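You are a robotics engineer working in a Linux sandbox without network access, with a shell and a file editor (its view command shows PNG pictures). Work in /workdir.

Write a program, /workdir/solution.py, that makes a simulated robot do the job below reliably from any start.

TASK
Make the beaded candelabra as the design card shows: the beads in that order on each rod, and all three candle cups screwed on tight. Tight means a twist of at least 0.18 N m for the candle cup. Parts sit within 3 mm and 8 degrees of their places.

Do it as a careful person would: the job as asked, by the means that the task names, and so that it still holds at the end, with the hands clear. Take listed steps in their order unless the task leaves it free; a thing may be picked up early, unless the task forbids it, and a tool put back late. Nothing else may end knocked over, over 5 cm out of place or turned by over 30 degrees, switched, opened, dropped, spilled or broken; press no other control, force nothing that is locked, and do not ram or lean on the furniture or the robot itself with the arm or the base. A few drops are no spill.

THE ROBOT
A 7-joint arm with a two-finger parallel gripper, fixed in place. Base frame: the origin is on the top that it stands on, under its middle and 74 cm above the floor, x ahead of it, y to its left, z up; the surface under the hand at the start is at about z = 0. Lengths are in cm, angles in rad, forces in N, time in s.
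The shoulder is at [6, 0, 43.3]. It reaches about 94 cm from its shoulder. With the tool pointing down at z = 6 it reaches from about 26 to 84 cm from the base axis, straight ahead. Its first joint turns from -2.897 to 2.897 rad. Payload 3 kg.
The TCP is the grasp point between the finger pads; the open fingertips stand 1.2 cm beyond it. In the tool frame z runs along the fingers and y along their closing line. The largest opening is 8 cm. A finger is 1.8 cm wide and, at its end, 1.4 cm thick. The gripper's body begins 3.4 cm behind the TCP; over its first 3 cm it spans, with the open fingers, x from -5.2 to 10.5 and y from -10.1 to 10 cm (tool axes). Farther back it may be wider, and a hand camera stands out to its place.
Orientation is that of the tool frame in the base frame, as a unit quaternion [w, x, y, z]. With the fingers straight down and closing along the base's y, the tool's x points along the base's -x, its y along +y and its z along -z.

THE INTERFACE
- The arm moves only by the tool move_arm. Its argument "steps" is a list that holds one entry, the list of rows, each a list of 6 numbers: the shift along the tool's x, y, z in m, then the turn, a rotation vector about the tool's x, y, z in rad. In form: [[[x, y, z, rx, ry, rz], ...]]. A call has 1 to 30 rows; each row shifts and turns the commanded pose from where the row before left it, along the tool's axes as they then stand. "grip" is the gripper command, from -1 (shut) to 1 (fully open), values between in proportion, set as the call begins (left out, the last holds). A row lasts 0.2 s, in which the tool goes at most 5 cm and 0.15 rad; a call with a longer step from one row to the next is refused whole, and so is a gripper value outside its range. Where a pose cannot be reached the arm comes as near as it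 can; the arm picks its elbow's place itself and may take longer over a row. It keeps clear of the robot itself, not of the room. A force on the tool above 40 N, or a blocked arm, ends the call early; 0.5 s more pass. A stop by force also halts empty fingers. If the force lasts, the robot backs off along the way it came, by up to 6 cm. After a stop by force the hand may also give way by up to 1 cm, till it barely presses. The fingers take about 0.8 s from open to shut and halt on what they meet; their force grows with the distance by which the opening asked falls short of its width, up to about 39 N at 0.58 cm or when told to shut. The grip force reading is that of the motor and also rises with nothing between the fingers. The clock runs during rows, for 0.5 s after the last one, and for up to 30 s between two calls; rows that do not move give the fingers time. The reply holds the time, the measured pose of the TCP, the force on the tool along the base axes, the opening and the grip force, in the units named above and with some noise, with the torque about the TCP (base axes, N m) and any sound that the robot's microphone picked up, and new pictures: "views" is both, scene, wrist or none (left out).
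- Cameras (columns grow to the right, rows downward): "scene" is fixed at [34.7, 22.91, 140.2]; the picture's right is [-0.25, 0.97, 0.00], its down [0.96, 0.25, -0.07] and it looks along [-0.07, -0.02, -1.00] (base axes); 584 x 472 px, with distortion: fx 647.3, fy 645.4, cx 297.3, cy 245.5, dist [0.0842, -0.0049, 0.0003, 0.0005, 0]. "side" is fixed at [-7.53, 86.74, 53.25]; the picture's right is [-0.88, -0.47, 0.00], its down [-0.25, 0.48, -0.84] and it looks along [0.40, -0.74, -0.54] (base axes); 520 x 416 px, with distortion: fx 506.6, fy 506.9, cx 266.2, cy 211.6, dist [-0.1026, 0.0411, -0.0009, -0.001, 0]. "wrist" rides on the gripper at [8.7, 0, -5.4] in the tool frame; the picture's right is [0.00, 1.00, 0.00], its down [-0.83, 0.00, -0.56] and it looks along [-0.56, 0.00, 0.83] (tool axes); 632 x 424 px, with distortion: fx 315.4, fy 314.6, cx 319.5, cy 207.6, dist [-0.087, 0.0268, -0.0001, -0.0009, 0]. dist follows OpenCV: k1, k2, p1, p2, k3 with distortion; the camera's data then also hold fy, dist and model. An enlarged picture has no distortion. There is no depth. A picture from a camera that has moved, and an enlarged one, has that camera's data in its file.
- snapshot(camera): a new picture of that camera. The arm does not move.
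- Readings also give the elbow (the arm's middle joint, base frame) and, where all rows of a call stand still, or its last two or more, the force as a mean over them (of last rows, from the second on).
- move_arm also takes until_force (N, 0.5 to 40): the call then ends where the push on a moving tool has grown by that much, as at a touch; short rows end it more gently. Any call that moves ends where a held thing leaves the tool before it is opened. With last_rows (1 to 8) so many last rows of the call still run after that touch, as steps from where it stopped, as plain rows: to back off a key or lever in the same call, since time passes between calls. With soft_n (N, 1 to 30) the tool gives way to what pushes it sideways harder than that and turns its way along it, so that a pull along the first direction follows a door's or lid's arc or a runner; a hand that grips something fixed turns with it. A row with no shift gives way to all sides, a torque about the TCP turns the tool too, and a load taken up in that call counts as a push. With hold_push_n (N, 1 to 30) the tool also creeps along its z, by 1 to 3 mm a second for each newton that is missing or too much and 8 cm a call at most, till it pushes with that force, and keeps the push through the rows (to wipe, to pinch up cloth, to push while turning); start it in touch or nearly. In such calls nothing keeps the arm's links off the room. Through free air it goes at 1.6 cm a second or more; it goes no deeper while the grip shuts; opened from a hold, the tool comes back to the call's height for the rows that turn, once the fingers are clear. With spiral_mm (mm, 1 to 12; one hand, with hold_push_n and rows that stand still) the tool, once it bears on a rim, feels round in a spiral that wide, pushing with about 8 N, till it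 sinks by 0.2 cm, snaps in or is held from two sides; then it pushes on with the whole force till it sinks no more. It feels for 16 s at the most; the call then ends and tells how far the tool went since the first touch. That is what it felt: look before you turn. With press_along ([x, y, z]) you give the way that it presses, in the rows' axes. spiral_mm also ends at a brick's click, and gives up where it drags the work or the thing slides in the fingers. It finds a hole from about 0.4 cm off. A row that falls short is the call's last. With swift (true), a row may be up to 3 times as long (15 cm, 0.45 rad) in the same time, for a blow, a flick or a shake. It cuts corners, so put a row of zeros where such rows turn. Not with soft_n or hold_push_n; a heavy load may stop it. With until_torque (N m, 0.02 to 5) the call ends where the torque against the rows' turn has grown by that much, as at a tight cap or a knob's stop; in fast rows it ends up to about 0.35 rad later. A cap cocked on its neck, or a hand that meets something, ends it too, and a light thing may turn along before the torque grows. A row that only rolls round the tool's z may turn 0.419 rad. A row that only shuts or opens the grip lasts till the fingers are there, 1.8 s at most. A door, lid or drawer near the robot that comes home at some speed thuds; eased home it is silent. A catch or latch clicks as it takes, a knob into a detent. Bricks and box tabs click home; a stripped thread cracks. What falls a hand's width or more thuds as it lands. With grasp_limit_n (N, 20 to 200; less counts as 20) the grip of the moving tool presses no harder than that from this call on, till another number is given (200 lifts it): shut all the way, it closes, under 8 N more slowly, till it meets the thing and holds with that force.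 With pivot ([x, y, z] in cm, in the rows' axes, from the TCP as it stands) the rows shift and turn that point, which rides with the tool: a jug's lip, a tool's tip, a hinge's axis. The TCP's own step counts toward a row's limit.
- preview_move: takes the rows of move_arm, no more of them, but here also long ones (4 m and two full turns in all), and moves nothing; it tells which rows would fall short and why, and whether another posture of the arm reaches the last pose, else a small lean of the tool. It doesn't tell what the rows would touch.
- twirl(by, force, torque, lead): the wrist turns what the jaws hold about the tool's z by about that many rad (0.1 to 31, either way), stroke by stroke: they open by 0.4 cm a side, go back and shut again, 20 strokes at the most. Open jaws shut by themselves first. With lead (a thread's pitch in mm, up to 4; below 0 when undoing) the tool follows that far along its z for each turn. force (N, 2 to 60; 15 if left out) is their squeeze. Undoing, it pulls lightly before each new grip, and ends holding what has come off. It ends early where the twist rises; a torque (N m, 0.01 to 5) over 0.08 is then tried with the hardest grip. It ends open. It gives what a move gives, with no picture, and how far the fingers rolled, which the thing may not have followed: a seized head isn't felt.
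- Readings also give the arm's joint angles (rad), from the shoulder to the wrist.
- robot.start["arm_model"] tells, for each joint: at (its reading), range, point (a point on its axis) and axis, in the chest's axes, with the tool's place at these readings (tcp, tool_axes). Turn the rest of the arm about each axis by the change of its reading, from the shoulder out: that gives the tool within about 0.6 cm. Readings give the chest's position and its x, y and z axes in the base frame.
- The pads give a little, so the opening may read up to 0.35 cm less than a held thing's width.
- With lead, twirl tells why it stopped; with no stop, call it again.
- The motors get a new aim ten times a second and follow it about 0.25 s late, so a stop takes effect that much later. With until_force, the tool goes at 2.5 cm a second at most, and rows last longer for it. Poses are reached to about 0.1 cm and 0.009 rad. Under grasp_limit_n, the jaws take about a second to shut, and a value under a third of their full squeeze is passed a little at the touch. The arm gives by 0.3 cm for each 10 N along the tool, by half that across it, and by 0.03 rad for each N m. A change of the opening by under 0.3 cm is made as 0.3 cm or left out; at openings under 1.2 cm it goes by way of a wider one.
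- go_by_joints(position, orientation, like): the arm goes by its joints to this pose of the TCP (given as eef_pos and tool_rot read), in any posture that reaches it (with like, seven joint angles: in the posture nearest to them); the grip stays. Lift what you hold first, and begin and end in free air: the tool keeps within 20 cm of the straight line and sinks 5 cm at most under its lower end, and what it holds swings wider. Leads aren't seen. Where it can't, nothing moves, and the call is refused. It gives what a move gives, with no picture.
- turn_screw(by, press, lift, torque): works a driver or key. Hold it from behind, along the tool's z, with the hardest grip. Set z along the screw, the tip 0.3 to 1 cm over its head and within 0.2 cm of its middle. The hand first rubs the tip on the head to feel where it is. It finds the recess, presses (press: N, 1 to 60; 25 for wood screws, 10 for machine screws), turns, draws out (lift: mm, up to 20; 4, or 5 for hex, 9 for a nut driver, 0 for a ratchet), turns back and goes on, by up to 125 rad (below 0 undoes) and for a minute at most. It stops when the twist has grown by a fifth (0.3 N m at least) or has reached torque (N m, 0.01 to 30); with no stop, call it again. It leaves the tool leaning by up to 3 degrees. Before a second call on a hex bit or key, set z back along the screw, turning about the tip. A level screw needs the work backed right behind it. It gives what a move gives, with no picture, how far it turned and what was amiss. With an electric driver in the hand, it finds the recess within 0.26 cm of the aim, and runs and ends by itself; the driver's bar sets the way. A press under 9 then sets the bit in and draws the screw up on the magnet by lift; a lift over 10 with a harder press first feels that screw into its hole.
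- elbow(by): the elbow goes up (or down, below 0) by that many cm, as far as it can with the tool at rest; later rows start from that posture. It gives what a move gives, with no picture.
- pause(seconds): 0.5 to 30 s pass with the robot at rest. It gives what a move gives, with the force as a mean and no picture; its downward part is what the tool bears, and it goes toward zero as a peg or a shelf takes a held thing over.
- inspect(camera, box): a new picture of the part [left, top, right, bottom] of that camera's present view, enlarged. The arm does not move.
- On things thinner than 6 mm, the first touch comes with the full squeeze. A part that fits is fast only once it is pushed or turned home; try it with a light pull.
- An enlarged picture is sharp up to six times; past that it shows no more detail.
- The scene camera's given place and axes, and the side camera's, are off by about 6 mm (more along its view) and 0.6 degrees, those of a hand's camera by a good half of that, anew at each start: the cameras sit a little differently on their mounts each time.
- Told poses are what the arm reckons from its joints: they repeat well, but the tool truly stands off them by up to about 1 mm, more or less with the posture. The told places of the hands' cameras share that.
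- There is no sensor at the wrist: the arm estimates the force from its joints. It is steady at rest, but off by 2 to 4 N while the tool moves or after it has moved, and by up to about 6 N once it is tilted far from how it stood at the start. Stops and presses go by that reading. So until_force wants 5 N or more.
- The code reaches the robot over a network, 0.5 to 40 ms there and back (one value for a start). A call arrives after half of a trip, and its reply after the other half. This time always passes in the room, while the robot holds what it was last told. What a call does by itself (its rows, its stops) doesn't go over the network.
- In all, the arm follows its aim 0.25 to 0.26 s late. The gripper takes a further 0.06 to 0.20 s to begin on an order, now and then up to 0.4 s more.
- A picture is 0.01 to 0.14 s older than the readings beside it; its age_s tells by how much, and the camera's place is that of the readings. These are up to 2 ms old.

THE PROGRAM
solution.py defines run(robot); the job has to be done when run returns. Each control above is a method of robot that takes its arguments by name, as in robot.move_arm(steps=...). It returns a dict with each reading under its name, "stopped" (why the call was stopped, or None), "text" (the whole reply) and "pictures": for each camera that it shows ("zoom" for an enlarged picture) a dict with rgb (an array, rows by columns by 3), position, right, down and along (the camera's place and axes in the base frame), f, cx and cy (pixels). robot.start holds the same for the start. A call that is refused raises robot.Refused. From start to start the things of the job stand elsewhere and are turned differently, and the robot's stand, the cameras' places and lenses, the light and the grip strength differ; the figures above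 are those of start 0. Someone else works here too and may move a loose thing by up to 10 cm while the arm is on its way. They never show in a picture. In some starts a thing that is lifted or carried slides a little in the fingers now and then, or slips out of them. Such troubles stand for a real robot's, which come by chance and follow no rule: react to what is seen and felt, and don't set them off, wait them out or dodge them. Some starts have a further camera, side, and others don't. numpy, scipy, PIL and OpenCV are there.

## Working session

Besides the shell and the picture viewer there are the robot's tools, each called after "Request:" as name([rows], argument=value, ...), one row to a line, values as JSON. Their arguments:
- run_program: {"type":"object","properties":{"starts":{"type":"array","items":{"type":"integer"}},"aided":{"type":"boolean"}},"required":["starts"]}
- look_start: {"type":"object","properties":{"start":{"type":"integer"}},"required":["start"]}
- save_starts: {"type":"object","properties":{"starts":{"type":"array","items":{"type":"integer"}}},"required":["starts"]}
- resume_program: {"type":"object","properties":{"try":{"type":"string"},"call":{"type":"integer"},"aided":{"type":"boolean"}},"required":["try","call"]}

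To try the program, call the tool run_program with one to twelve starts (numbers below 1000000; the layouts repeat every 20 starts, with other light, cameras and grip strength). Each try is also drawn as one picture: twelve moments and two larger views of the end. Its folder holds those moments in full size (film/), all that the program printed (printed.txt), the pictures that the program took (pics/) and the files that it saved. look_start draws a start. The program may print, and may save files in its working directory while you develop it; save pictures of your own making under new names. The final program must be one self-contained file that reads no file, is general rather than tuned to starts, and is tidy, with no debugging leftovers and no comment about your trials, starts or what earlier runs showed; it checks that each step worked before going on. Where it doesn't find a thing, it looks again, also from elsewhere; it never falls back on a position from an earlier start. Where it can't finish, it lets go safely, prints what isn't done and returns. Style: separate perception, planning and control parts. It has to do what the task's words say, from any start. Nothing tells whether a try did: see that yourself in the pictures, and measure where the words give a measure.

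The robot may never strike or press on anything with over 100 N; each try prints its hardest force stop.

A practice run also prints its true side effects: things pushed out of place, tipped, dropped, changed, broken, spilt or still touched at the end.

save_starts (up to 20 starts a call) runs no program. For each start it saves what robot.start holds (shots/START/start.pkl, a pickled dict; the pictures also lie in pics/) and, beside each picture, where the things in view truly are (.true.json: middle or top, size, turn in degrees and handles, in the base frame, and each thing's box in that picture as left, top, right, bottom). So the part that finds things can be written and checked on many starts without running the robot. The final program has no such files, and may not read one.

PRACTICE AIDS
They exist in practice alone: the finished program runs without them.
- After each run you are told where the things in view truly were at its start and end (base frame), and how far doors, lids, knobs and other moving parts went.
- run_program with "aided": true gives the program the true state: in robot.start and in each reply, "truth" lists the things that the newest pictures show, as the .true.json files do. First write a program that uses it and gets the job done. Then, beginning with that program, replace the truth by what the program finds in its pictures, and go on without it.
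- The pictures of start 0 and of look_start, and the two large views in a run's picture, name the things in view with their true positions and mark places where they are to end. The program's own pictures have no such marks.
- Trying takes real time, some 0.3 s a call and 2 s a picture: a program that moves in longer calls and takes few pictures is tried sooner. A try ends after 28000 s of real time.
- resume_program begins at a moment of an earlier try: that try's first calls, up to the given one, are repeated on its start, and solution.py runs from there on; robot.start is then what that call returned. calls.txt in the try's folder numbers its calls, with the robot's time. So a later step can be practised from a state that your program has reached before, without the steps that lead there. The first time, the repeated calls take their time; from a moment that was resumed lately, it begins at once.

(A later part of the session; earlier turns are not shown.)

```bash
cd /workdir; sed -n '203,212p;244,257p;278,338p' runs/034_start43/printed.txt | cut -c1-300 | sed 's/the commanded pose is now the measured one/CMD/' | head -75
```

```text
[596 626s]   idle    e [-0.01 -0.03  0.03] r [ 0.  0. -1.] F [-0.9, 1.8, -2.7] M [0.15, -0.13, 0.14] g 5.33 [-0.18  0.1   0.19  2.95 -0.19  0.1  -3.16] 
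[597 628s]   closed  e [-0.   -0.03  0.03] r [ 0.  0. -1.] F [0.6, 1.8, -2.7] M [0.05, -0.25, 0.15] g 4.25 [-0.18  0.1   0.19  2.95 -0.19  0.1  -3.16] 
[598 629s]   step    e [0. 0. 0.] r [0. 0. 0.] F [0.6, -1.4, -1.5] M [0.46, 0.31, 0.26] g 4.27 [-0.17  0.1   0.18  2.95 -0.18  0.1  -3.11] stopped in row 1: the force on the tool changed by as much as was asked; the commanded pose now lies on the row's line, as far along as the tool got
[599 630s]   step    e [ 0.09 -0.01  0.  ] r [ 4. -4.  0.] F [-9.7, 3.2, 20.3] M [-0.06, -0.12, 0.3] g 4.27 [-0.18  0.1   0.19  2.95 -0.17  0.09 -3.12] stopped in row 1: the force on the tool changed by as much as was asked; the commanded pose now lies on the row's line, as far along as the tool got
[600 630s]   step    e [ 0.1  -0.02  0.  ] r [ 4. -4.  0.] F [-8.2, 3.1, 21.9] M [0.08, 0.29, 0.23] g 4.27 [-0.18  0.1   0.19  2.95 -0.17  0.09 -3.12] stopped in row 1: the force on the tool changed by as much as was asked; the commanded pose now lies on the row's line, as far along as the tool got
[601 631s]   step    e [ 0.07 -0.01  0.  ] r [ 2. -2.  0.] F [-0.8, 0.2, -5.6] M [0.12, -0.03, 0.09] g 4.25 [-0.17  0.1   0.19  2.95 -0.17  0.09 -3.11] stopped in row 1: the force on the tool changed by as much as was asked; the commanded pose now lies on the row's line, as far along as the tool got
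[601 631s]   end     e [ 0.07 -0.01  0.  ] r [ 2. -2.  0.] F [-0.8, 0.2, -5.6] M [0.12, -0.03, 0.09] g 4.25 [-0.17  0.1   0.19  2.95 -0.17  0.09 -3.11] stopped in row 1: the force on the tool changed by as much as was asked; the commanded pose now lies on the row's line, as far along as the tool got
[602 632s]   held    e [ 0.09 -0.01  0.  ] r [ 2. -4.  0.] F [-6.9, 2.3, 13.3] M [0.15, 0.38, 0.16] g 4.25 [-0.16  0.1   0.18  2.95 -0.18  0.09 -3.1 ] 
[603 634s]   open    e [ 0.08  0.   -0.01] r [ 2. -4.  0.] F [-0.2, 1.8, -1.0] M [-0.08, -0.04, 0.24] g 5.26 [-0.17  0.1   0.18  2.95 -0.18  0.09 -3.11] 
[603 634s] RESULT turned 23.1 twist 0.08 idle 0.14 drop -0.08 [ 0.12  0.16  0.09 -0.05]
[650 670s] !! move_arm [37.93, 2.37, 15.51] [-2.0, -3.1, -1.8] 4.25 ['stopped in row 1: the force on the tool passed its limit at 40 N (the readings are from after the stop); CMD']
[652 672s]   idle    e [-0.01  0.03  0.  ] r [-2. -0. -2.] F [1.7, 0.6, -17.4] M [-0.04, -0.06, 0.07] g 4.25 [-0.25  0.12  0.25  2.94 -0.25  0.08 -3.25] stopped in row 1: the force on the tool changed by as much as was asked; the commanded pose now lies on the row's line, as far along as the tool go
[653 672s] !! move_arm [37.85, 2.46, 15.49] [-4.1, -1.9, -1.7] 4.25 ['stopped in row 1: the force on the tool passed its limit at 47 N (the readings are from after the stop); CMD']
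[653 674s]   closed  e [-0.08  0.09 -0.03] r [-2. -2. -0.] F [-4.1, -1.9, -1.7] M [0.72, 0.15, 0.33] g 4.25 [-0.24  0.12  0.23  2.95 -0.26  0.07 -3.24] stopped in row 1: the force on the tool passed its limit at 47 N (the readings are from after the stop); CMD
[654 674s] !! move_arm [37.88, 2.48, 15.49] [-11.8, 7.1, 23.7] 4.25 ['stopped in row 1: the force on the tool passed its limit at 45 N (the readings are from after the stop); CMD']
[654 674s]   step    e [0. 0. 0.] r [0. 0. 0.] F [-11.8, 7.1, 23.7] M [-0.18, 0.06, 0.26] g 4.25 [-0.23  0.12  0.23  2.95 -0.26  0.06 -3.24] stopped in row 1: the force on the tool passed its limit at 45 N (the readings are from after the stop); CMD
[655 675s]   step    e [0.   0.03 0.  ] r [ 0. -2. -0.] F [-11.9, 5.0, 19.6] M [-0.14, 0.0, 0.23] g 4.25 [-0.23  0.12  0.23  2.95 -0.26  0.06 -3.23] stopped in row 1: the force on the tool changed by as much as was asked; the commanded pose now lies on the row's line, as far along as the tool got
[656 676s]   step    e [-0.02  0.02  0.  ] r [ 0. -2. -0.] F [-10.0, 5.3, 19.4] M [-0.29, 0.12, 0.17] g 4.25 [-0.23  0.12  0.23  2.95 -0.26  0.06 -3.23] stopped in row 1: the force on the tool changed by as much as was asked; the commanded pose now lies on the row's line, as far along as the tool go
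[657 676s]   step    e [-0.02  0.01  0.  ] r [ 0. -2. -0.] F [-10.2, 5.9, 20.6] M [-0.54, 0.05, 0.21] g 4.25 [-0.23  0.12  0.23  2.95 -0.26  0.06 -3.23] stopped in row 1: the force on the tool changed by as much as was asked; the commanded pose now lies on the row's line, as far along as the tool go
[657 676s]   end     e [-0.02  0.01  0.  ] r [ 0. -2. -0.] F [-10.2, 5.9, 20.6] M [-0.54, 0.05, 0.21] g 4.25 [-0.23  0.12  0.23  2.95 -0.26  0.06 -3.23] stopped in row 1: the force on the tool changed by as much as was asked; the commanded pose now lies on the row's line, as far along as the tool go
[658 676s] !! move_arm [37.86, 2.5, 15.49] [-12.1, 5.2, 22.1] 4.25 ['stopped in row 1: the force on the tool passed its limit at 40 N (the readings are from after the stop); CMD']
[658 677s]   held    e [-0.02  0.02  0.  ] r [-2. -2. -0.] F [-12.1, 5.2, 22.1] M [-0.49, 0.04, 0.16] g 4.25 [-0.23  0.12  0.22  2.95 -0.27  0.06 -3.23] stopped in row 1: the force on the tool passed its limit at 40 N (the readings are from after the stop); CMD
[659 679s]   open    e [-0.01  0.01  0.  ] r [-2. -2. -0.] F [0.6, 0.4, -1.4] M [0.06, 0.26, 0.02] g 5.26 [-0.22  0.12  0.22  2.95 -0.27  0.06 -3.23] 
[659 679s] RESULT turned 23.2 twist 0.06 idle 0.16 drop 0.14 [0.1  0.07 0.01 0.05]
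[702 711s] !! move_arm [37.55, 2.35, 15.5] [0.4, -2.2, -9.3] 4.28 ['stopped in row 1: the force on the tool passed its limit at 55 N (the readings are from after the stop); CMD']
[703 712s] !! move_arm [37.55, 2.4, 15.48] [3.2, -2.6, -6.9] 4.28 ['stopped in row 1: the force on the tool passed its limit at 49 N (the readings are from after the stop); CMD']
[703 712s]   idle    e [0. 0. 0.] r [0. 0. 0.] F [3.2, -2.6, -6.9] M [0.11, 0.1, -0.02] g 4.28 [-0.27  0.12  0.25  2.95 -0.34  0.07 -3.18] stopped in row 1: the force on the tool passed its limit at 49 N (the readings are from after the stop); CMD
[704 712s] !! move_arm [37.73, 2.47, 15.5] [2.9, -2.0, -8.3] 4.23 ['stopped in row 1: the force on the tool passed its limit at 100 N (the readings are from after the stop); CMD']
[704 713s]   closed  e [0.18 0.07 0.02] r [ 3. -4.  0.] F [2.9, -2.0, -8.3] M [0.34, -0.05, 0.01] g 4.23 [-0.28  0.12  0.26  2.95 -0.33  0.07 -3.19] stopped in row 1: the force on the tool passed its limit at 100 N (the readings are from after the stop); CMD
[705 713s] !! move_arm [37.83, 2.53, 15.51] [3.8, -3.9, -6.8] 4.23 ['stopped in row 1: the force on the tool passed its limit at 87 N (the readings are from after the stop); CMD']
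[705 714s]   step    e [0. 0. 0.] r [0. 0. 0.] F [3.8, -3.9, -6.8] M [0.25, -0.03, 0.1] g 4.23 [-0.29  0.12  0.27  2.95 -0.33  0.06 -3.2 ] stopped in row 1: the force on the tool passed its limit at 87 N (the readings are from after the stop); CMD
[706 714s] !! move_arm [37.93, 2.64, 15.5] [1.5, -2.3, -7.2] 4.23 ['stopped in row 1: the force on the tool passed its limit at 91 N (the readings are from after the stop); CMD']
[706 715s]   step    e [0. 0. 0.] r [0. 0. 0.] F [1.5, -2.3, -7.2] M [-0.05, 0.04, 0.04] g 4.23 [-0.29  0.13  0.26  2.94 -0.34  0.06 -3.19] stopped in row 1: the force on the tool passed its limit at 91 N (the readings are from after the stop); CMD
[707 715s] !! move_arm [38.12, 2.72, 15.52] [-2.7, 3.0, 12.7] 4.23 ['stopped in row 1: the force on the tool passed its limit at 80 N (the readings are from after the stop); CMD']
[707 716s]   step    e [0. 0. 0.] r [0. 0. 0.] F [-2.7, 3.0, 12.7] M [-0.83, -0.1, 0.35] g 4.23 [-0.28  0.13  0.26  2.94 -0.34  0.05 -3.2 ] stopped in row 1: the force on the tool passed its limit at 80 N (the readings are from after the stop); CMD
[708 716s] !! move_arm [38.1, 2.76, 15.51] [2.1, -4.1, -4.9] 4.23 ['stopped in row 1: the force on the tool passed its limit at 80 N (the readings are from after the stop); CMD']
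[708 716s]   step    e [0. 0. 0.] r [0. 0. 0.] F [2.1, -4.1, -4.9] M [-0.1, -0.22, 0.15] g 4.23 [-0.29  0.13  0.27  2.94 -0.33  0.06 -3.2 ] stopped in row 1: the force on the tool passed its limit at 80 N (the readings are from after the stop); CMD
[708 716s]   end     e [0. 0. 0.] r [0. 0. 0.] F [2.1, -4.1, -4.9] M [-0.1, -0.22, 0.15] g 4.23 [-0.29  0.13  0.27  2.94 -0.33  0.06 -3.2 ] stopped in row 1: the force on the tool passed its limit at 80 N (the readings are from after the stop); CMD
[709 716s] !! move_arm [38.17, 2.87, 15.48] [1.4, 0.6, -3.1] 4.27 ['stopped in row 1: the force on the tool passed its limit at 83 N (the readings are from after the stop); CMD']
[709 717s]   held    e [ 0.07  0.11 -0.03] r [ 1. -6.  8.] F [1.4, 0.6, -3.1] M [-0.39, -0.04, 0.31] g 4.27 [-0.28  0.13  0.26  2.94 -0.35  0.05 -3.19] stopped in row 1: the force on the tool passed its limit at 83 N (the readings are from after the stop); CMD
[710 717s] !! move_arm [38.17, 3.0, 15.5] [-0.1, -0.8, -1.8] 5.27 ['stopped in row 1: the force on the tool passed its limit at 74 N (the readings are from after the stop); CMD']
[710 718s]   open    e [ 0.07  0.24 -0.01] r [-3. -9. 10.] F [-0.1, -0.8, -1.8] M [0.31, 0.03, 0.25] g 5.27 [-0.25  0.13  0.23  2.94 -0.37  0.04 -3.17] stopped in row 1: the force on the tool passed its limit at 74 N (the readings are from after the stop); CMD
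[710 718s] RESULT turned 24.1 twist 0.06 idle 0.10 drop 0.06 [ 0.   -0.06  0.25  0.05]
[713 719s] !! move_arm [37.66, 2.72, 15.73] [0.7, 1.3, -5.2] 4.27 ['stopped in row 1: the held thing left the tool; CMD']
[716 722s] !! move_arm [37.74, 2.78, 15.48] [2.3, -2.8, -15.3] 4.27 ['stopped in row 1: the force on the tool passed its limit at 78 N (the readings are from after the stop); CMD']
[717 722s] !! move_arm [37.72, 2.83, 15.48] [-0.2, -1.3, -9.8] 4.27 ['stopped in row 1: the force on the tool passed its limit at 65 N (the readings are from after the stop); CMD']
[717 723s]   idle    e [0. 0. 0.] r [0. 0. 0.] F [-0.2, -1.3, -9.8] M [0.04, -0.01, 0.26] g 4.27 [-0.27  0.12  0.26  2.94 -0.35  0.07 -3.17] stopped in row 1: the force on the tool passed its limit at 65 N (the readings are from after the stop); CMD
[718 723s] !! move_arm [37.75, 2.86, 15.47] [1.8, -2.5, -6.7] 4.27 ['stopped in row 1: the force on the tool passed its limit at 76 N (the readings are from after the stop); CMD']
[718 724s]   closed  e [ 0.03  0.03 -0.01] r [ 2.  0. -2.] F [1.8, -2.5, -6.7] M [0.14, 0.13, 0.08] g 4.27 [-0.27  0.12  0.26  2.94 -0.35  0.07 -3.17] stopped in row 1: the force on the tool passed its limit at 76 N (the readings are from after the stop); CMD
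[719 724s] !! move_arm [37.81, 2.9, 15.52] [0.0, -0.9, -2.5] 4.27 ['stopped in row 1: the force on the tool passed its limit at 68 N (the readings are from after the stop); CMD']
[719 724s]   step    e [0. 0. 0.] r [0. 0. 0.] F [0.0, -0.9, -2.5] M [0.18, 0.2, 0.33] g 4.27 [-0.26  0.12  0.25  2.94 -0.36  0.07 -3.16] stopped in row 1: the force on the tool passed its limit at 68 N (the readings are from after the stop); CMD
[720 724s] !! move_arm [37.82, 2.9, 15.52] [0.4, -2.3, -4.2] 4.27 ['stopped in row 1: the force on the tool passed its limit at 81 N (the readings are from after the stop); CMD']
[720 725s]   step    e [0. 0. 0.] r [0. 0. 0.] F [0.4, -2.3, -4.2] M [0.06, 0.05, -0.05] g 4.27 [-0.27  0.12  0.25  2.94 -0.36  0.07 -3.16] stopped in row 1: the force on the tool passed its limit at 81 N (the readings are from after the stop); CMD
[721 725s] !! move_arm [37.85, 2.92, 15.52] [0.7, -1.7, -0.6] 4.25 ['stopped in row 1: the force on the tool passed its limit at 66 N (the readings are from after the stop); CMD']
[721 725s]   step    e [0. 0. 0.] r [0. 0. 0.] F [0.7, -1.7, -0.6] M [0.1, 0.11, 0.0] g 4.25 [-0.26  0.12  0.25  2.94 -0.36  0.07 -3.16] stopped in row 1: the force on the tool passed its limit at 66 N (the readings are from after the stop); CMD
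[722 725s] !! move_arm [37.86, 2.9, 15.51] [0.1, 0.7, -6.1] 4.27 ['stopped in row 1: the force on the tool passed its limit at 64 N (the readings are from after the stop); CMD']
[722 726s]   step    e [0. 0. 0.] r [0. 0. 0.] F [0.1, 0.7, -6.1] M [-0.11, 0.07, 0.08] g 4.27 [-0.27  0.12  0.25  2.94 -0.36  0.07 -3.16] stopped in row 1: the force on the tool passed its limit at 64 N (the readings are from after the stop); CMD
[722 726s]   end     e [0. 0. 0.] r [0. 0. 0.] F [0.1, 0.7, -6.1] M [-0.11, 0.07, 0.08] g 4.27 [-0.27  0.12  0.25  2.94 -0.36  0.07 -3.16] stopped in row 1: the force on the tool passed its limit at 64 N (the readings are from after the stop); CMD
[723 726s] !! move_arm [37.94, 2.91, 15.5] [1.2, -2.5, -4.5] 4.25 ['stopped in row 1: the force on the tool passed its limit at 70 N (the readings are from after the stop); CMD']
[723 726s]   held    e [ 0.08  0.01 -0.01] r [-0. -0.  2.] F [1.2, -2.5, -4.5] M [-0.2, 0.1, 0.26] g 4.25 [-0.26  0.13  0.25  2.94 -0.36  0.07 -3.16] stopped in row 1: the force on the tool passed its limit at 70 N (the readings are from after the stop); CMD
[724 726s] !! move_arm [38.11, 3.04, 15.48] [0.5, 1.2, -2.2] 5.26 ['stopped in row 1: the force on the tool passed its limit at 61 N (the readings are from after the stop); CMD']
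[724 728s]   open    e [ 0.25  0.14 -0.03] r [ 2. -2.  2.] F [0.5, 1.2, -2.2] M [0.16, 0.05, 0.06] g 5.26 [-0.26  0.13  0.25  2.94 -0.36  0.06 -3.16] stopped in row 1: the force on the tool passed its limit at 61 N (the readings are from after the stop); CMD
[724 728s] RESULT turned 24.1 twist -0.12 idle 0.21 drop 0.20 [ 0.12 -0.26 -0.21 -0.13]
[727 729s] !! move_arm [37.69, 2.41, 15.49] [-0.9, -0.2, -2.6] 4.25 ['stopped in row 1: the force on the tool passed its limit at 52 N (the readings are from after the stop); CMD']
[728 730s] !! move_arm [37.7, 2.46, 15.49] [0.2, 0.5, -8.5] 4.25 ['stopped in row 1: the force on the tool passed its limit at 69 N (the readings are from after the stop); CMD']
[729 730s] !! move_arm [37.7, 2.56, 15.49] [-2.8, 1.5, -14.2] 4.25 ['stopped in row 1: the force on the tool passed its limit at 72 N (the readings are from after the stop); CMD']
[730 731s] !! move_arm [37.72, 2.67, 15.51] [-0.4, -0.1, -16.1] 4.27 ['stopped in row 1: the force on the tool passed its limit at 85 N (the readings are from after the stop); CMD']
[731 731s] !! move_arm [37.77, 2.73, 15.52] [-0.3, 1.2, -11.3] 4.25 ['stopped in row 1: the force on the tool passed its limit at 81 N (the readings are from after the stop); CMD']
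[731 732s]   idle    e [0. 0. 0.] r [0. 0. 0.] F [-0.3, 1.2, -11.3] M [0.09, 0.11, -0.02] g 4.25 [-0.29  0.12  0.26  2.94 -0.37  0.08 -3.18] stopped in row 1: the force on the tool passed its limit at 81 N (the readings are from after the stop); CMD
[732 732s] !! move_arm [37.81, 2.77, 15.53] [-0.8, -2.2, -4.5] 4.25 ['stopped in row 1: the force on the tool passed its limit at 80 N (the readings are from after the stop); CMD']
[732 732s]   closed  e [0.04 0.04 0.01] r [ 0. -2. -2.] F [-0.8, -2.2, -4.5] M [0.02, 0.0, 0.11] g 4.25 [-0.29  0.12  0.27  2.94 -0.37  0.08 -3.18] stopped in row 1: the force on the tool passed its limit at 80 N (the readings are from after the stop); CMD
[733 732s] !! move_arm [37.89, 2.86, 15.52] [0.1, -0.1, -1.8] 4.25 ['stopped in row 1: the force on the tool passed its limit at 81 N (the readings are from after the stop); CMD']
[733 733s]   step    e [0. 0. 0.] r [0. 0. 0.] F [0.1, -0.1, -1.8] M [0.14, 0.07, 0.1] g 4.25 [-0.29  0.13  0.27  2.94 -0.37  0.08 -3.18] stopped in row 1: the force on the tool passed its limit at 81 N (the readings are from after the stop); CMD
[734 733s] !! move_arm [37.91, 2.88, 15.52] [-0.5, -0.5, -4.6] 4.25 ['stopped in row 1: the force on the tool passed its limit at 76 N (the readings are from after the stop); CMD']
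[734 734s]   step    e [0. 0. 0.] r [0. 0. 0.] F [-0.5, -0.5, -4.6] M [-0.06, 0.1, 0.16] g 4.25 [-0.29  0.13  0.27  2.94 -0.37  0.08 -3.18] stopped in row 1: the force on the tool passed its limit at 76 N (the readings are from after the stop); CMD
```

```bash
cd /workdir; sed -n '213,243p;258,277p' runs/034_start43/printed.txt | sed 's/the commanded pose is now the measured one/CMD/; s/the force on the tool changed by as much as was asked.*/GREW/' | cut -c1-200; sed -n '640,656p' runs/034_start43/calls.txt
```

```text
[610 639s]   idle    e [ 0.08  0.02 -0.04] r [ 3. -6.  1.] F [-0.7, 1.8, -0.2] M [-0.14, -0.01, 0.12] g 5.26 [-0.19  0.1   0.21  2.95 -0.2   0.09 -3.16] 
[611 640s]   closed  e [ 0.05  0.   -0.05] r [ 3. -6.  3.] F [0.8, -1.8, -0.7] M [0.47, 0.28, 0.3] g 4.19 [-0.19  0.1   0.2   2.95 -0.2   0.09 -3.16] 
[612 641s]   step    e [0.11 0.   0.  ] r [ 3. -6.  3.] F [-0.2, -1.6, -2.1] M [0.48, 0.29, 0.29] g 4.18 [-0.19  0.1   0.2   2.95 -0.2   0.09 -3.16] stopped in row 1: GREW
[613 642s]   step    e [0.16 0.   0.  ] r [ 3. -6.  3.] F [-0.5, 2.9, -0.4] M [-0.37, 0.06, 0.25] g 4.18 [-0.19  0.11  0.2   2.94 -0.2   0.09 -3.16] stopped in row 1: GREW
[614 642s]   step    e [0.18 0.01 0.  ] r [ 3. -8.  3.] F [-3.4, 4.9, 8.0] M [-0.33, 0.06, 0.18] g 4.18 [-0.19  0.11  0.2   2.94 -0.2   0.09 -3.16] stopped in row 1: GREW
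[615 643s]   step    e [0.13 0.01 0.  ] r [ 2. -4.  3.] F [-0.5, 2.1, -2.8] M [0.29, 0.06, 0.19] g 4.18 [-0.19  0.11  0.2   2.94 -0.21  0.09 -3.16] stopped in row 1: GREW
[615 643s]   end     e [0.13 0.01 0.  ] r [ 2. -4.  3.] F [-0.5, 2.1, -2.8] M [0.29, 0.06, 0.19] g 4.18 [-0.19  0.11  0.2   2.94 -0.21  0.09 -3.16] stopped in row 1: GREW
[616 644s]   held    e [ 0.2   0.02 -0.01] r [ 3. -8.  3.] F [-8.9, 4.1, 21.8] M [0.02, -0.07, 0.12] g 4.19 [-0.19  0.11  0.19  2.94 -0.21  0.08 -3.16] 
[617 646s]   open    e [ 0.21  0.02 -0.01] r [ 1. -8.  3.] F [0.3, 1.2, -1.1] M [-0.01, 0.04, 0.16] g 5.27 [-0.19  0.11  0.19  2.94 -0.21  0.09 -3.15] 
[617 646s] RESULT turned 23.1 twist 0.08 idle 0.15 drop -0.04 [0.14 0.1  0.03 0.04]
[624 650s]   idle    e [ 0.24  0.02 -0.02] r [ 1. -8.  1.] F [-1.0, -0.5, -1.8] M [0.14, 0.11, 0.17] g 5.27 [-0.2   0.1   0.2   2.94 -0.22  0.09 -3.15] 
[625 652s]   closed  e [ 0.23  0.04 -0.02] r [ 1. -8.  1.] F [3.4, 0.5, -3.6] M [0.13, 0.16, 0.12] g 4.18 [-0.2   0.1   0.2   2.94 -0.22  0.09 -3.15] 
[626 653s]   step    e [0.19 0.06 0.  ] r [ 3. -8.  1.] F [-0.2, -1.7, -2.1] M [0.63, 0.37, 0.09] g 4.27 [-0.2   0.1   0.21  2.94 -0.21  0.09 -3.15] stopped in row 1: GREW
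[627 653s]   step    e [0.22 0.06 0.  ] r [  9. -11.   1.] F [-0.5, -0.9, -1.9] M [0.4, 0.19, 0.15] g 4.27 [-0.22  0.11  0.22  2.94 -0.19  0.08 -3.17] stopped in row 1: GREW
[628 654s]   step    e [0.21 0.07 0.  ] r [  9. -11.   1.] F [-0.5, -1.0, 0.7] M [0.29, 0.18, 0.23] g 4.27 [-0.21  0.11  0.22  2.95 -0.2   0.08 -3.16] stopped in row 1: GREW
[629 654s]   step    e [0.21 0.08 0.  ] r [  9. -11.   1.] F [-1.5, -1.6, -2.4] M [0.51, 0.17, 0.08] g 4.27 [-0.21  0.11  0.22  2.94 -0.2   0.08 -3.16] stopped in row 1: GREW
[629 654s]   end     e [0.21 0.08 0.  ] r [  9. -11.   1.] F [-1.5, -1.6, -2.4] M [0.51, 0.17, 0.08] g 4.27 [-0.21  0.11  0.22  2.94 -0.2   0.08 -3.16] stopped in row 1: GREW
[630 656s]   held    e [ 0.19  0.09 -0.02] r [  9. -11.   1.] F [-4.1, -0.1, -2.0] M [0.32, 0.23, 0.16] g 4.25 [-0.21  0.11  0.22  2.95 -0.2   0.08 -3.16] 
[631 657s]   open    e [ 0.17  0.09 -0.07] r [  9. -11.   1.] F [0.8, 1.4, 0.3] M [-0.03, 0.11, 0.13] g 5.26 [-0.21  0.11  0.22  2.95 -0.2   0.08 -3.16] 
[631 657s] RESULT turned 23.1 twist -0.02 idle 0.16 drop 0.03 [-0.07 -0.01  0.07 -0.08]
[638 662s]   idle    e [ 0.3   0.05 -0.01] r [  9. -11.  -1.] F [-0.7, 2.5, -1.2] M [-0.3, -0.11, 0.37] g 5.26 [-0.23  0.11  0.24  2.94 -0.19  0.08 -3.17] 
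[639 663s]   closed  e [ 0.29  0.1  -0.04] r [15. -8.  1.] F [2.2, 3.0, -5.3] M [-0.07, -0.33, 0.19] g 4.27 [-0.25  0.11  0.26  2.94 -0.17  0.08 -3.19] 
[640 664s]   step    e [0.3  0.11 0.  ] r [ 10. -13.   1.] F [-0.8, -1.6, -0.9] M [0.49, 0.06, 0.19] g 4.25 [-0.23  0.11  0.24  2.94 -0.2   0.08 -3.17] stopped in row 1: GREW
[641 664s]   step    e [0.31 0.16 0.  ] r [ 13. -11.   3.] F [-1.3, 0.1, -0.9] M [0.29, 0.2, 0.15] g 4.25 [-0.24  0.11  0.25  2.94 -0.18  0.08 -3.18] stopped in row 1: GREW
[642 665s]   step    e [0. 0. 0.] r [0. 0. 0.] F [-0.8, -0.3, -1.4] M [0.24, -0.01, 0.27] g 4.25 [-0.24  0.12  0.24  2.94 -0.19  0.07 -3.18] stopped in row 1: GREW
[643 666s]   step    e [ 0.12 -0.02  0.  ] r [6. 1. 0.] F [0.9, 0.4, -3.6] M [0.2, -0.4, 0.04] g 4.27 [-0.25  0.12  0.26  2.94 -0.18  0.08 -3.19] stopped in row 1: GREW
[643 666s]   end     e [ 0.12 -0.02  0.  ] r [6. 1. 0.] F [0.9, 0.4, -3.6] M [0.2, -0.4, 0.04] g 4.27 [-0.25  0.12  0.26  2.94 -0.18  0.08 -3.19] stopped in row 1: GREW
[644 667s]   held    e [ 0.06 -0.02 -0.03] r [ 5. -6.  4.] F [-5.2, -3.5, -1.3] M [0.48, -0.03, 0.17] g 4.25 [-0.24  0.12  0.25  2.94 -0.18  0.06 -3.18] 
[645 667s] !! move_arm [38.32, 2.43, 15.53] [-2.0, 0.4, -0.7] 5.26 ['stopped in row 1: the force on the tool passed its limit at 46 N (the readings are from after the stop); CMD']
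[645 668s]   open    e [ 0.17  0.04 -0.07] r [ 5. -8.  8.] F [-2.0, 0.4, -0.7] M [0.27, -0.28, 0.11] g 5.26 [-0.24  0.13  0.25  2.94 -0.19  0.06 -3.18] stopped in row 1: the force on the tool passed i
[645 668s] RESULT turned 23.2 twist -0.12 idle 0.28 drop 0.06 [-0.09 -0.13 -0.01 -0.24]
[666 683s]   idle    e [-0.04  0.04  0.01] r [-4. -4. -1.] F [-0.6, 0.8, -3.0] M [0.05, 0.13, 0.21] g 5.26 [-0.21  0.1   0.21  2.95 -0.25  0.09 -3.12] 
[667 684s]   closed  e [-0.04  0.15  0.02] r [-4. -4. -3.] F [2.3, 6.2, -0.7] M [0.21, 0.18, 0.21] g 4.27 [-0.2   0.1   0.21  2.95 -0.25  0.09 -3.11] 
[668 685s]   step    e [-0.04  0.15  0.02] r [-2. -6.  1.] F [0.8, 6.0, -2.3] M [0.33, -0.07, 0.29] g 4.27 [-0.19  0.1   0.2   2.95 -0.24  0.09 -3.05] 
[669 686s]   step    e [-0.06  0.15  0.02] r [-2. -0. -1.] F [-1.8, 4.3, 0.9] M [-0.23, 0.27, 0.14] g 4.27 [-0.18  0.1   0.2   2.95 -0.22  0.1  -3.  ] 
[680 694s]   end     e [-0.07  0.11  0.02] r [-2.  1.  3.] F [-1.7, 2.2, -1.2] M [0.24, 0.2, 0.12] g 4.27 [-0.04  0.09  0.09  2.96 -0.09  0.1  -2.32] 
[681 695s]   held    e [-0.07  0.11  0.02] r [1. 2. 3.] F [-1.7, 2.4, -1.1] M [0.24, 0.23, 0.14] g 4.27 [-0.04  0.09  0.09  2.96 -0.09  0.1  -2.32] 
[682 696s]   open    e [-0.    0.01  0.  ] r [1. 2. 3.] F [-0.3, -1.1, -2.3] M [0.18, 0.09, 0.1] g 5.27 [-0.04  0.09  0.09  2.95 -0.09  0.1  -2.33] 
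[682 696s] RESULT turned 24.1 twist -0.14 idle 0.16 drop 0.04 [ 0.13 -0.02 -0.01 -0.07  0.01  0.01 -0.02 -0.11 -0.08 -0.11 -0.17 -0.25 -0.04]
[689 702s]   idle    e [-0.08  0.02  0.01] r [-6. -1.  3.] F [-0.8, 0.6, -0.9] M [0.22, 0.16, 0.15] g 5.27 [-0.24  0.1   0.24  2.95 -0.28  0.1  -3.09] 
[690 703s]   closed  e [-0.09  0.01 -0.  ] r [-4. -0.  3.] F [2.1, -1.5, -1.2] M [0.53, 0.02, 0.21] g 4.27 [-0.25  0.1   0.24  2.95 -0.28  0.1  -3.09] 
[691 704s]   step    e [-0.05  0.    0.  ] r [-2. -2.  3.] F [-11.9, 5.3, 27.4] M [0.41, 0.15, 0.01] g 4.27 [-0.24  0.1   0.24  2.95 -0.28  0.09 -3.09] stopped in row 1: GREW
[692 704s]   step    e [-0.01 -0.03  0.  ] r [-2. -2.  3.] F [-14.5, 6.1, 30.3] M [0.17, -0.18, 0.1] g 4.28 [-0.24  0.11  0.23  2.95 -0.29  0.09 -3.09] stopped in row 1: GREW
[693 705s]   step    e [ 0.02 -0.04  0.  ] r [4. 0. 3.] F [1.6, -1.3, -2.0] M [-0.05, 0.01, 0.11] g 4.28 [-0.26  0.11  0.25  2.95 -0.28  0.09 -3.1 ] stopped in row 1: GREW
[694 706s]   step    e [ 0.03 -0.05  0.  ] r [4. 0. 3.] F [0.7, -0.3, -8.5] M [0.03, -0.04, 0.14] g 4.27 [-0.25  0.12  0.24  2.95 -0.29  0.08 -3.1 ] stopped in row 1: GREW
[694 706s]   end     e [ 0.03 -0.05  0.  ] r [4. 0. 3.] F [0.7, -0.3, -8.5] M [0.03, -0.04, 0.14] g 4.27 [-0.25  0.12  0.24  2.95 -0.29  0.08 -3.1 ] stopped in row 1: GREW
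[695 706s] !! move_arm [37.65, 2.35, 15.49] [-0.1, -1.7, -8.5] 4.23 ['stopped in row 1: the force on the tool passed its limit at 76 N (the readings are from after the stop); CMD']
[695 706s]   held    e [-0.01 -0.02  0.01] r [ 2. -2.  3.] F [-0.1, -1.7, -8.5] M [0.09, -0.05, 0.16] g 4.23 [-0.24  0.12  0.23  2.95 -0.3   0.08 -3.09] stopped in row 1: the force on the tool passed 
[696 706s] !! move_arm [37.84, 2.45, 15.42] [0.6, 1.9, -0.6] 5.24 ['stopped in row 1: the force on the tool passed its limit at 70 N (the readings are from after the stop); CMD']
[696 708s]   open    e [ 0.18  0.08 -0.06] r [ 5. -6.  7.] F [0.6, 1.9, -0.6] M [-0.2, 0.26, 0.19] g 5.24 [-0.24  0.12  0.23  2.94 -0.3   0.08 -3.09] stopped in row 1: the force on the tool passed its
[696 708s] RESULT turned 24.1 twist -0.06 idle 0.15 drop -0.03 [-0.14 -0.05 -0.04 -0.01]
640 663.9 s move_arm
641 664.5 s move_arm
642 665.1 s move_arm
643 665.7 s move_arm
644 666.9 s move_arm
645 668.0 s move_arm
646 668.0 s preview_move
647 669.2 s move_arm
648 669.9 s move_arm
649 670.5 s move_arm
650 671.2 s move_arm
651 671.8 s move_arm
652 672.5 s move_arm
653 673.9 s move_arm
654 674.4 s move_arm
655 675.1 s move_arm
656 675.8 s move_arm
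```

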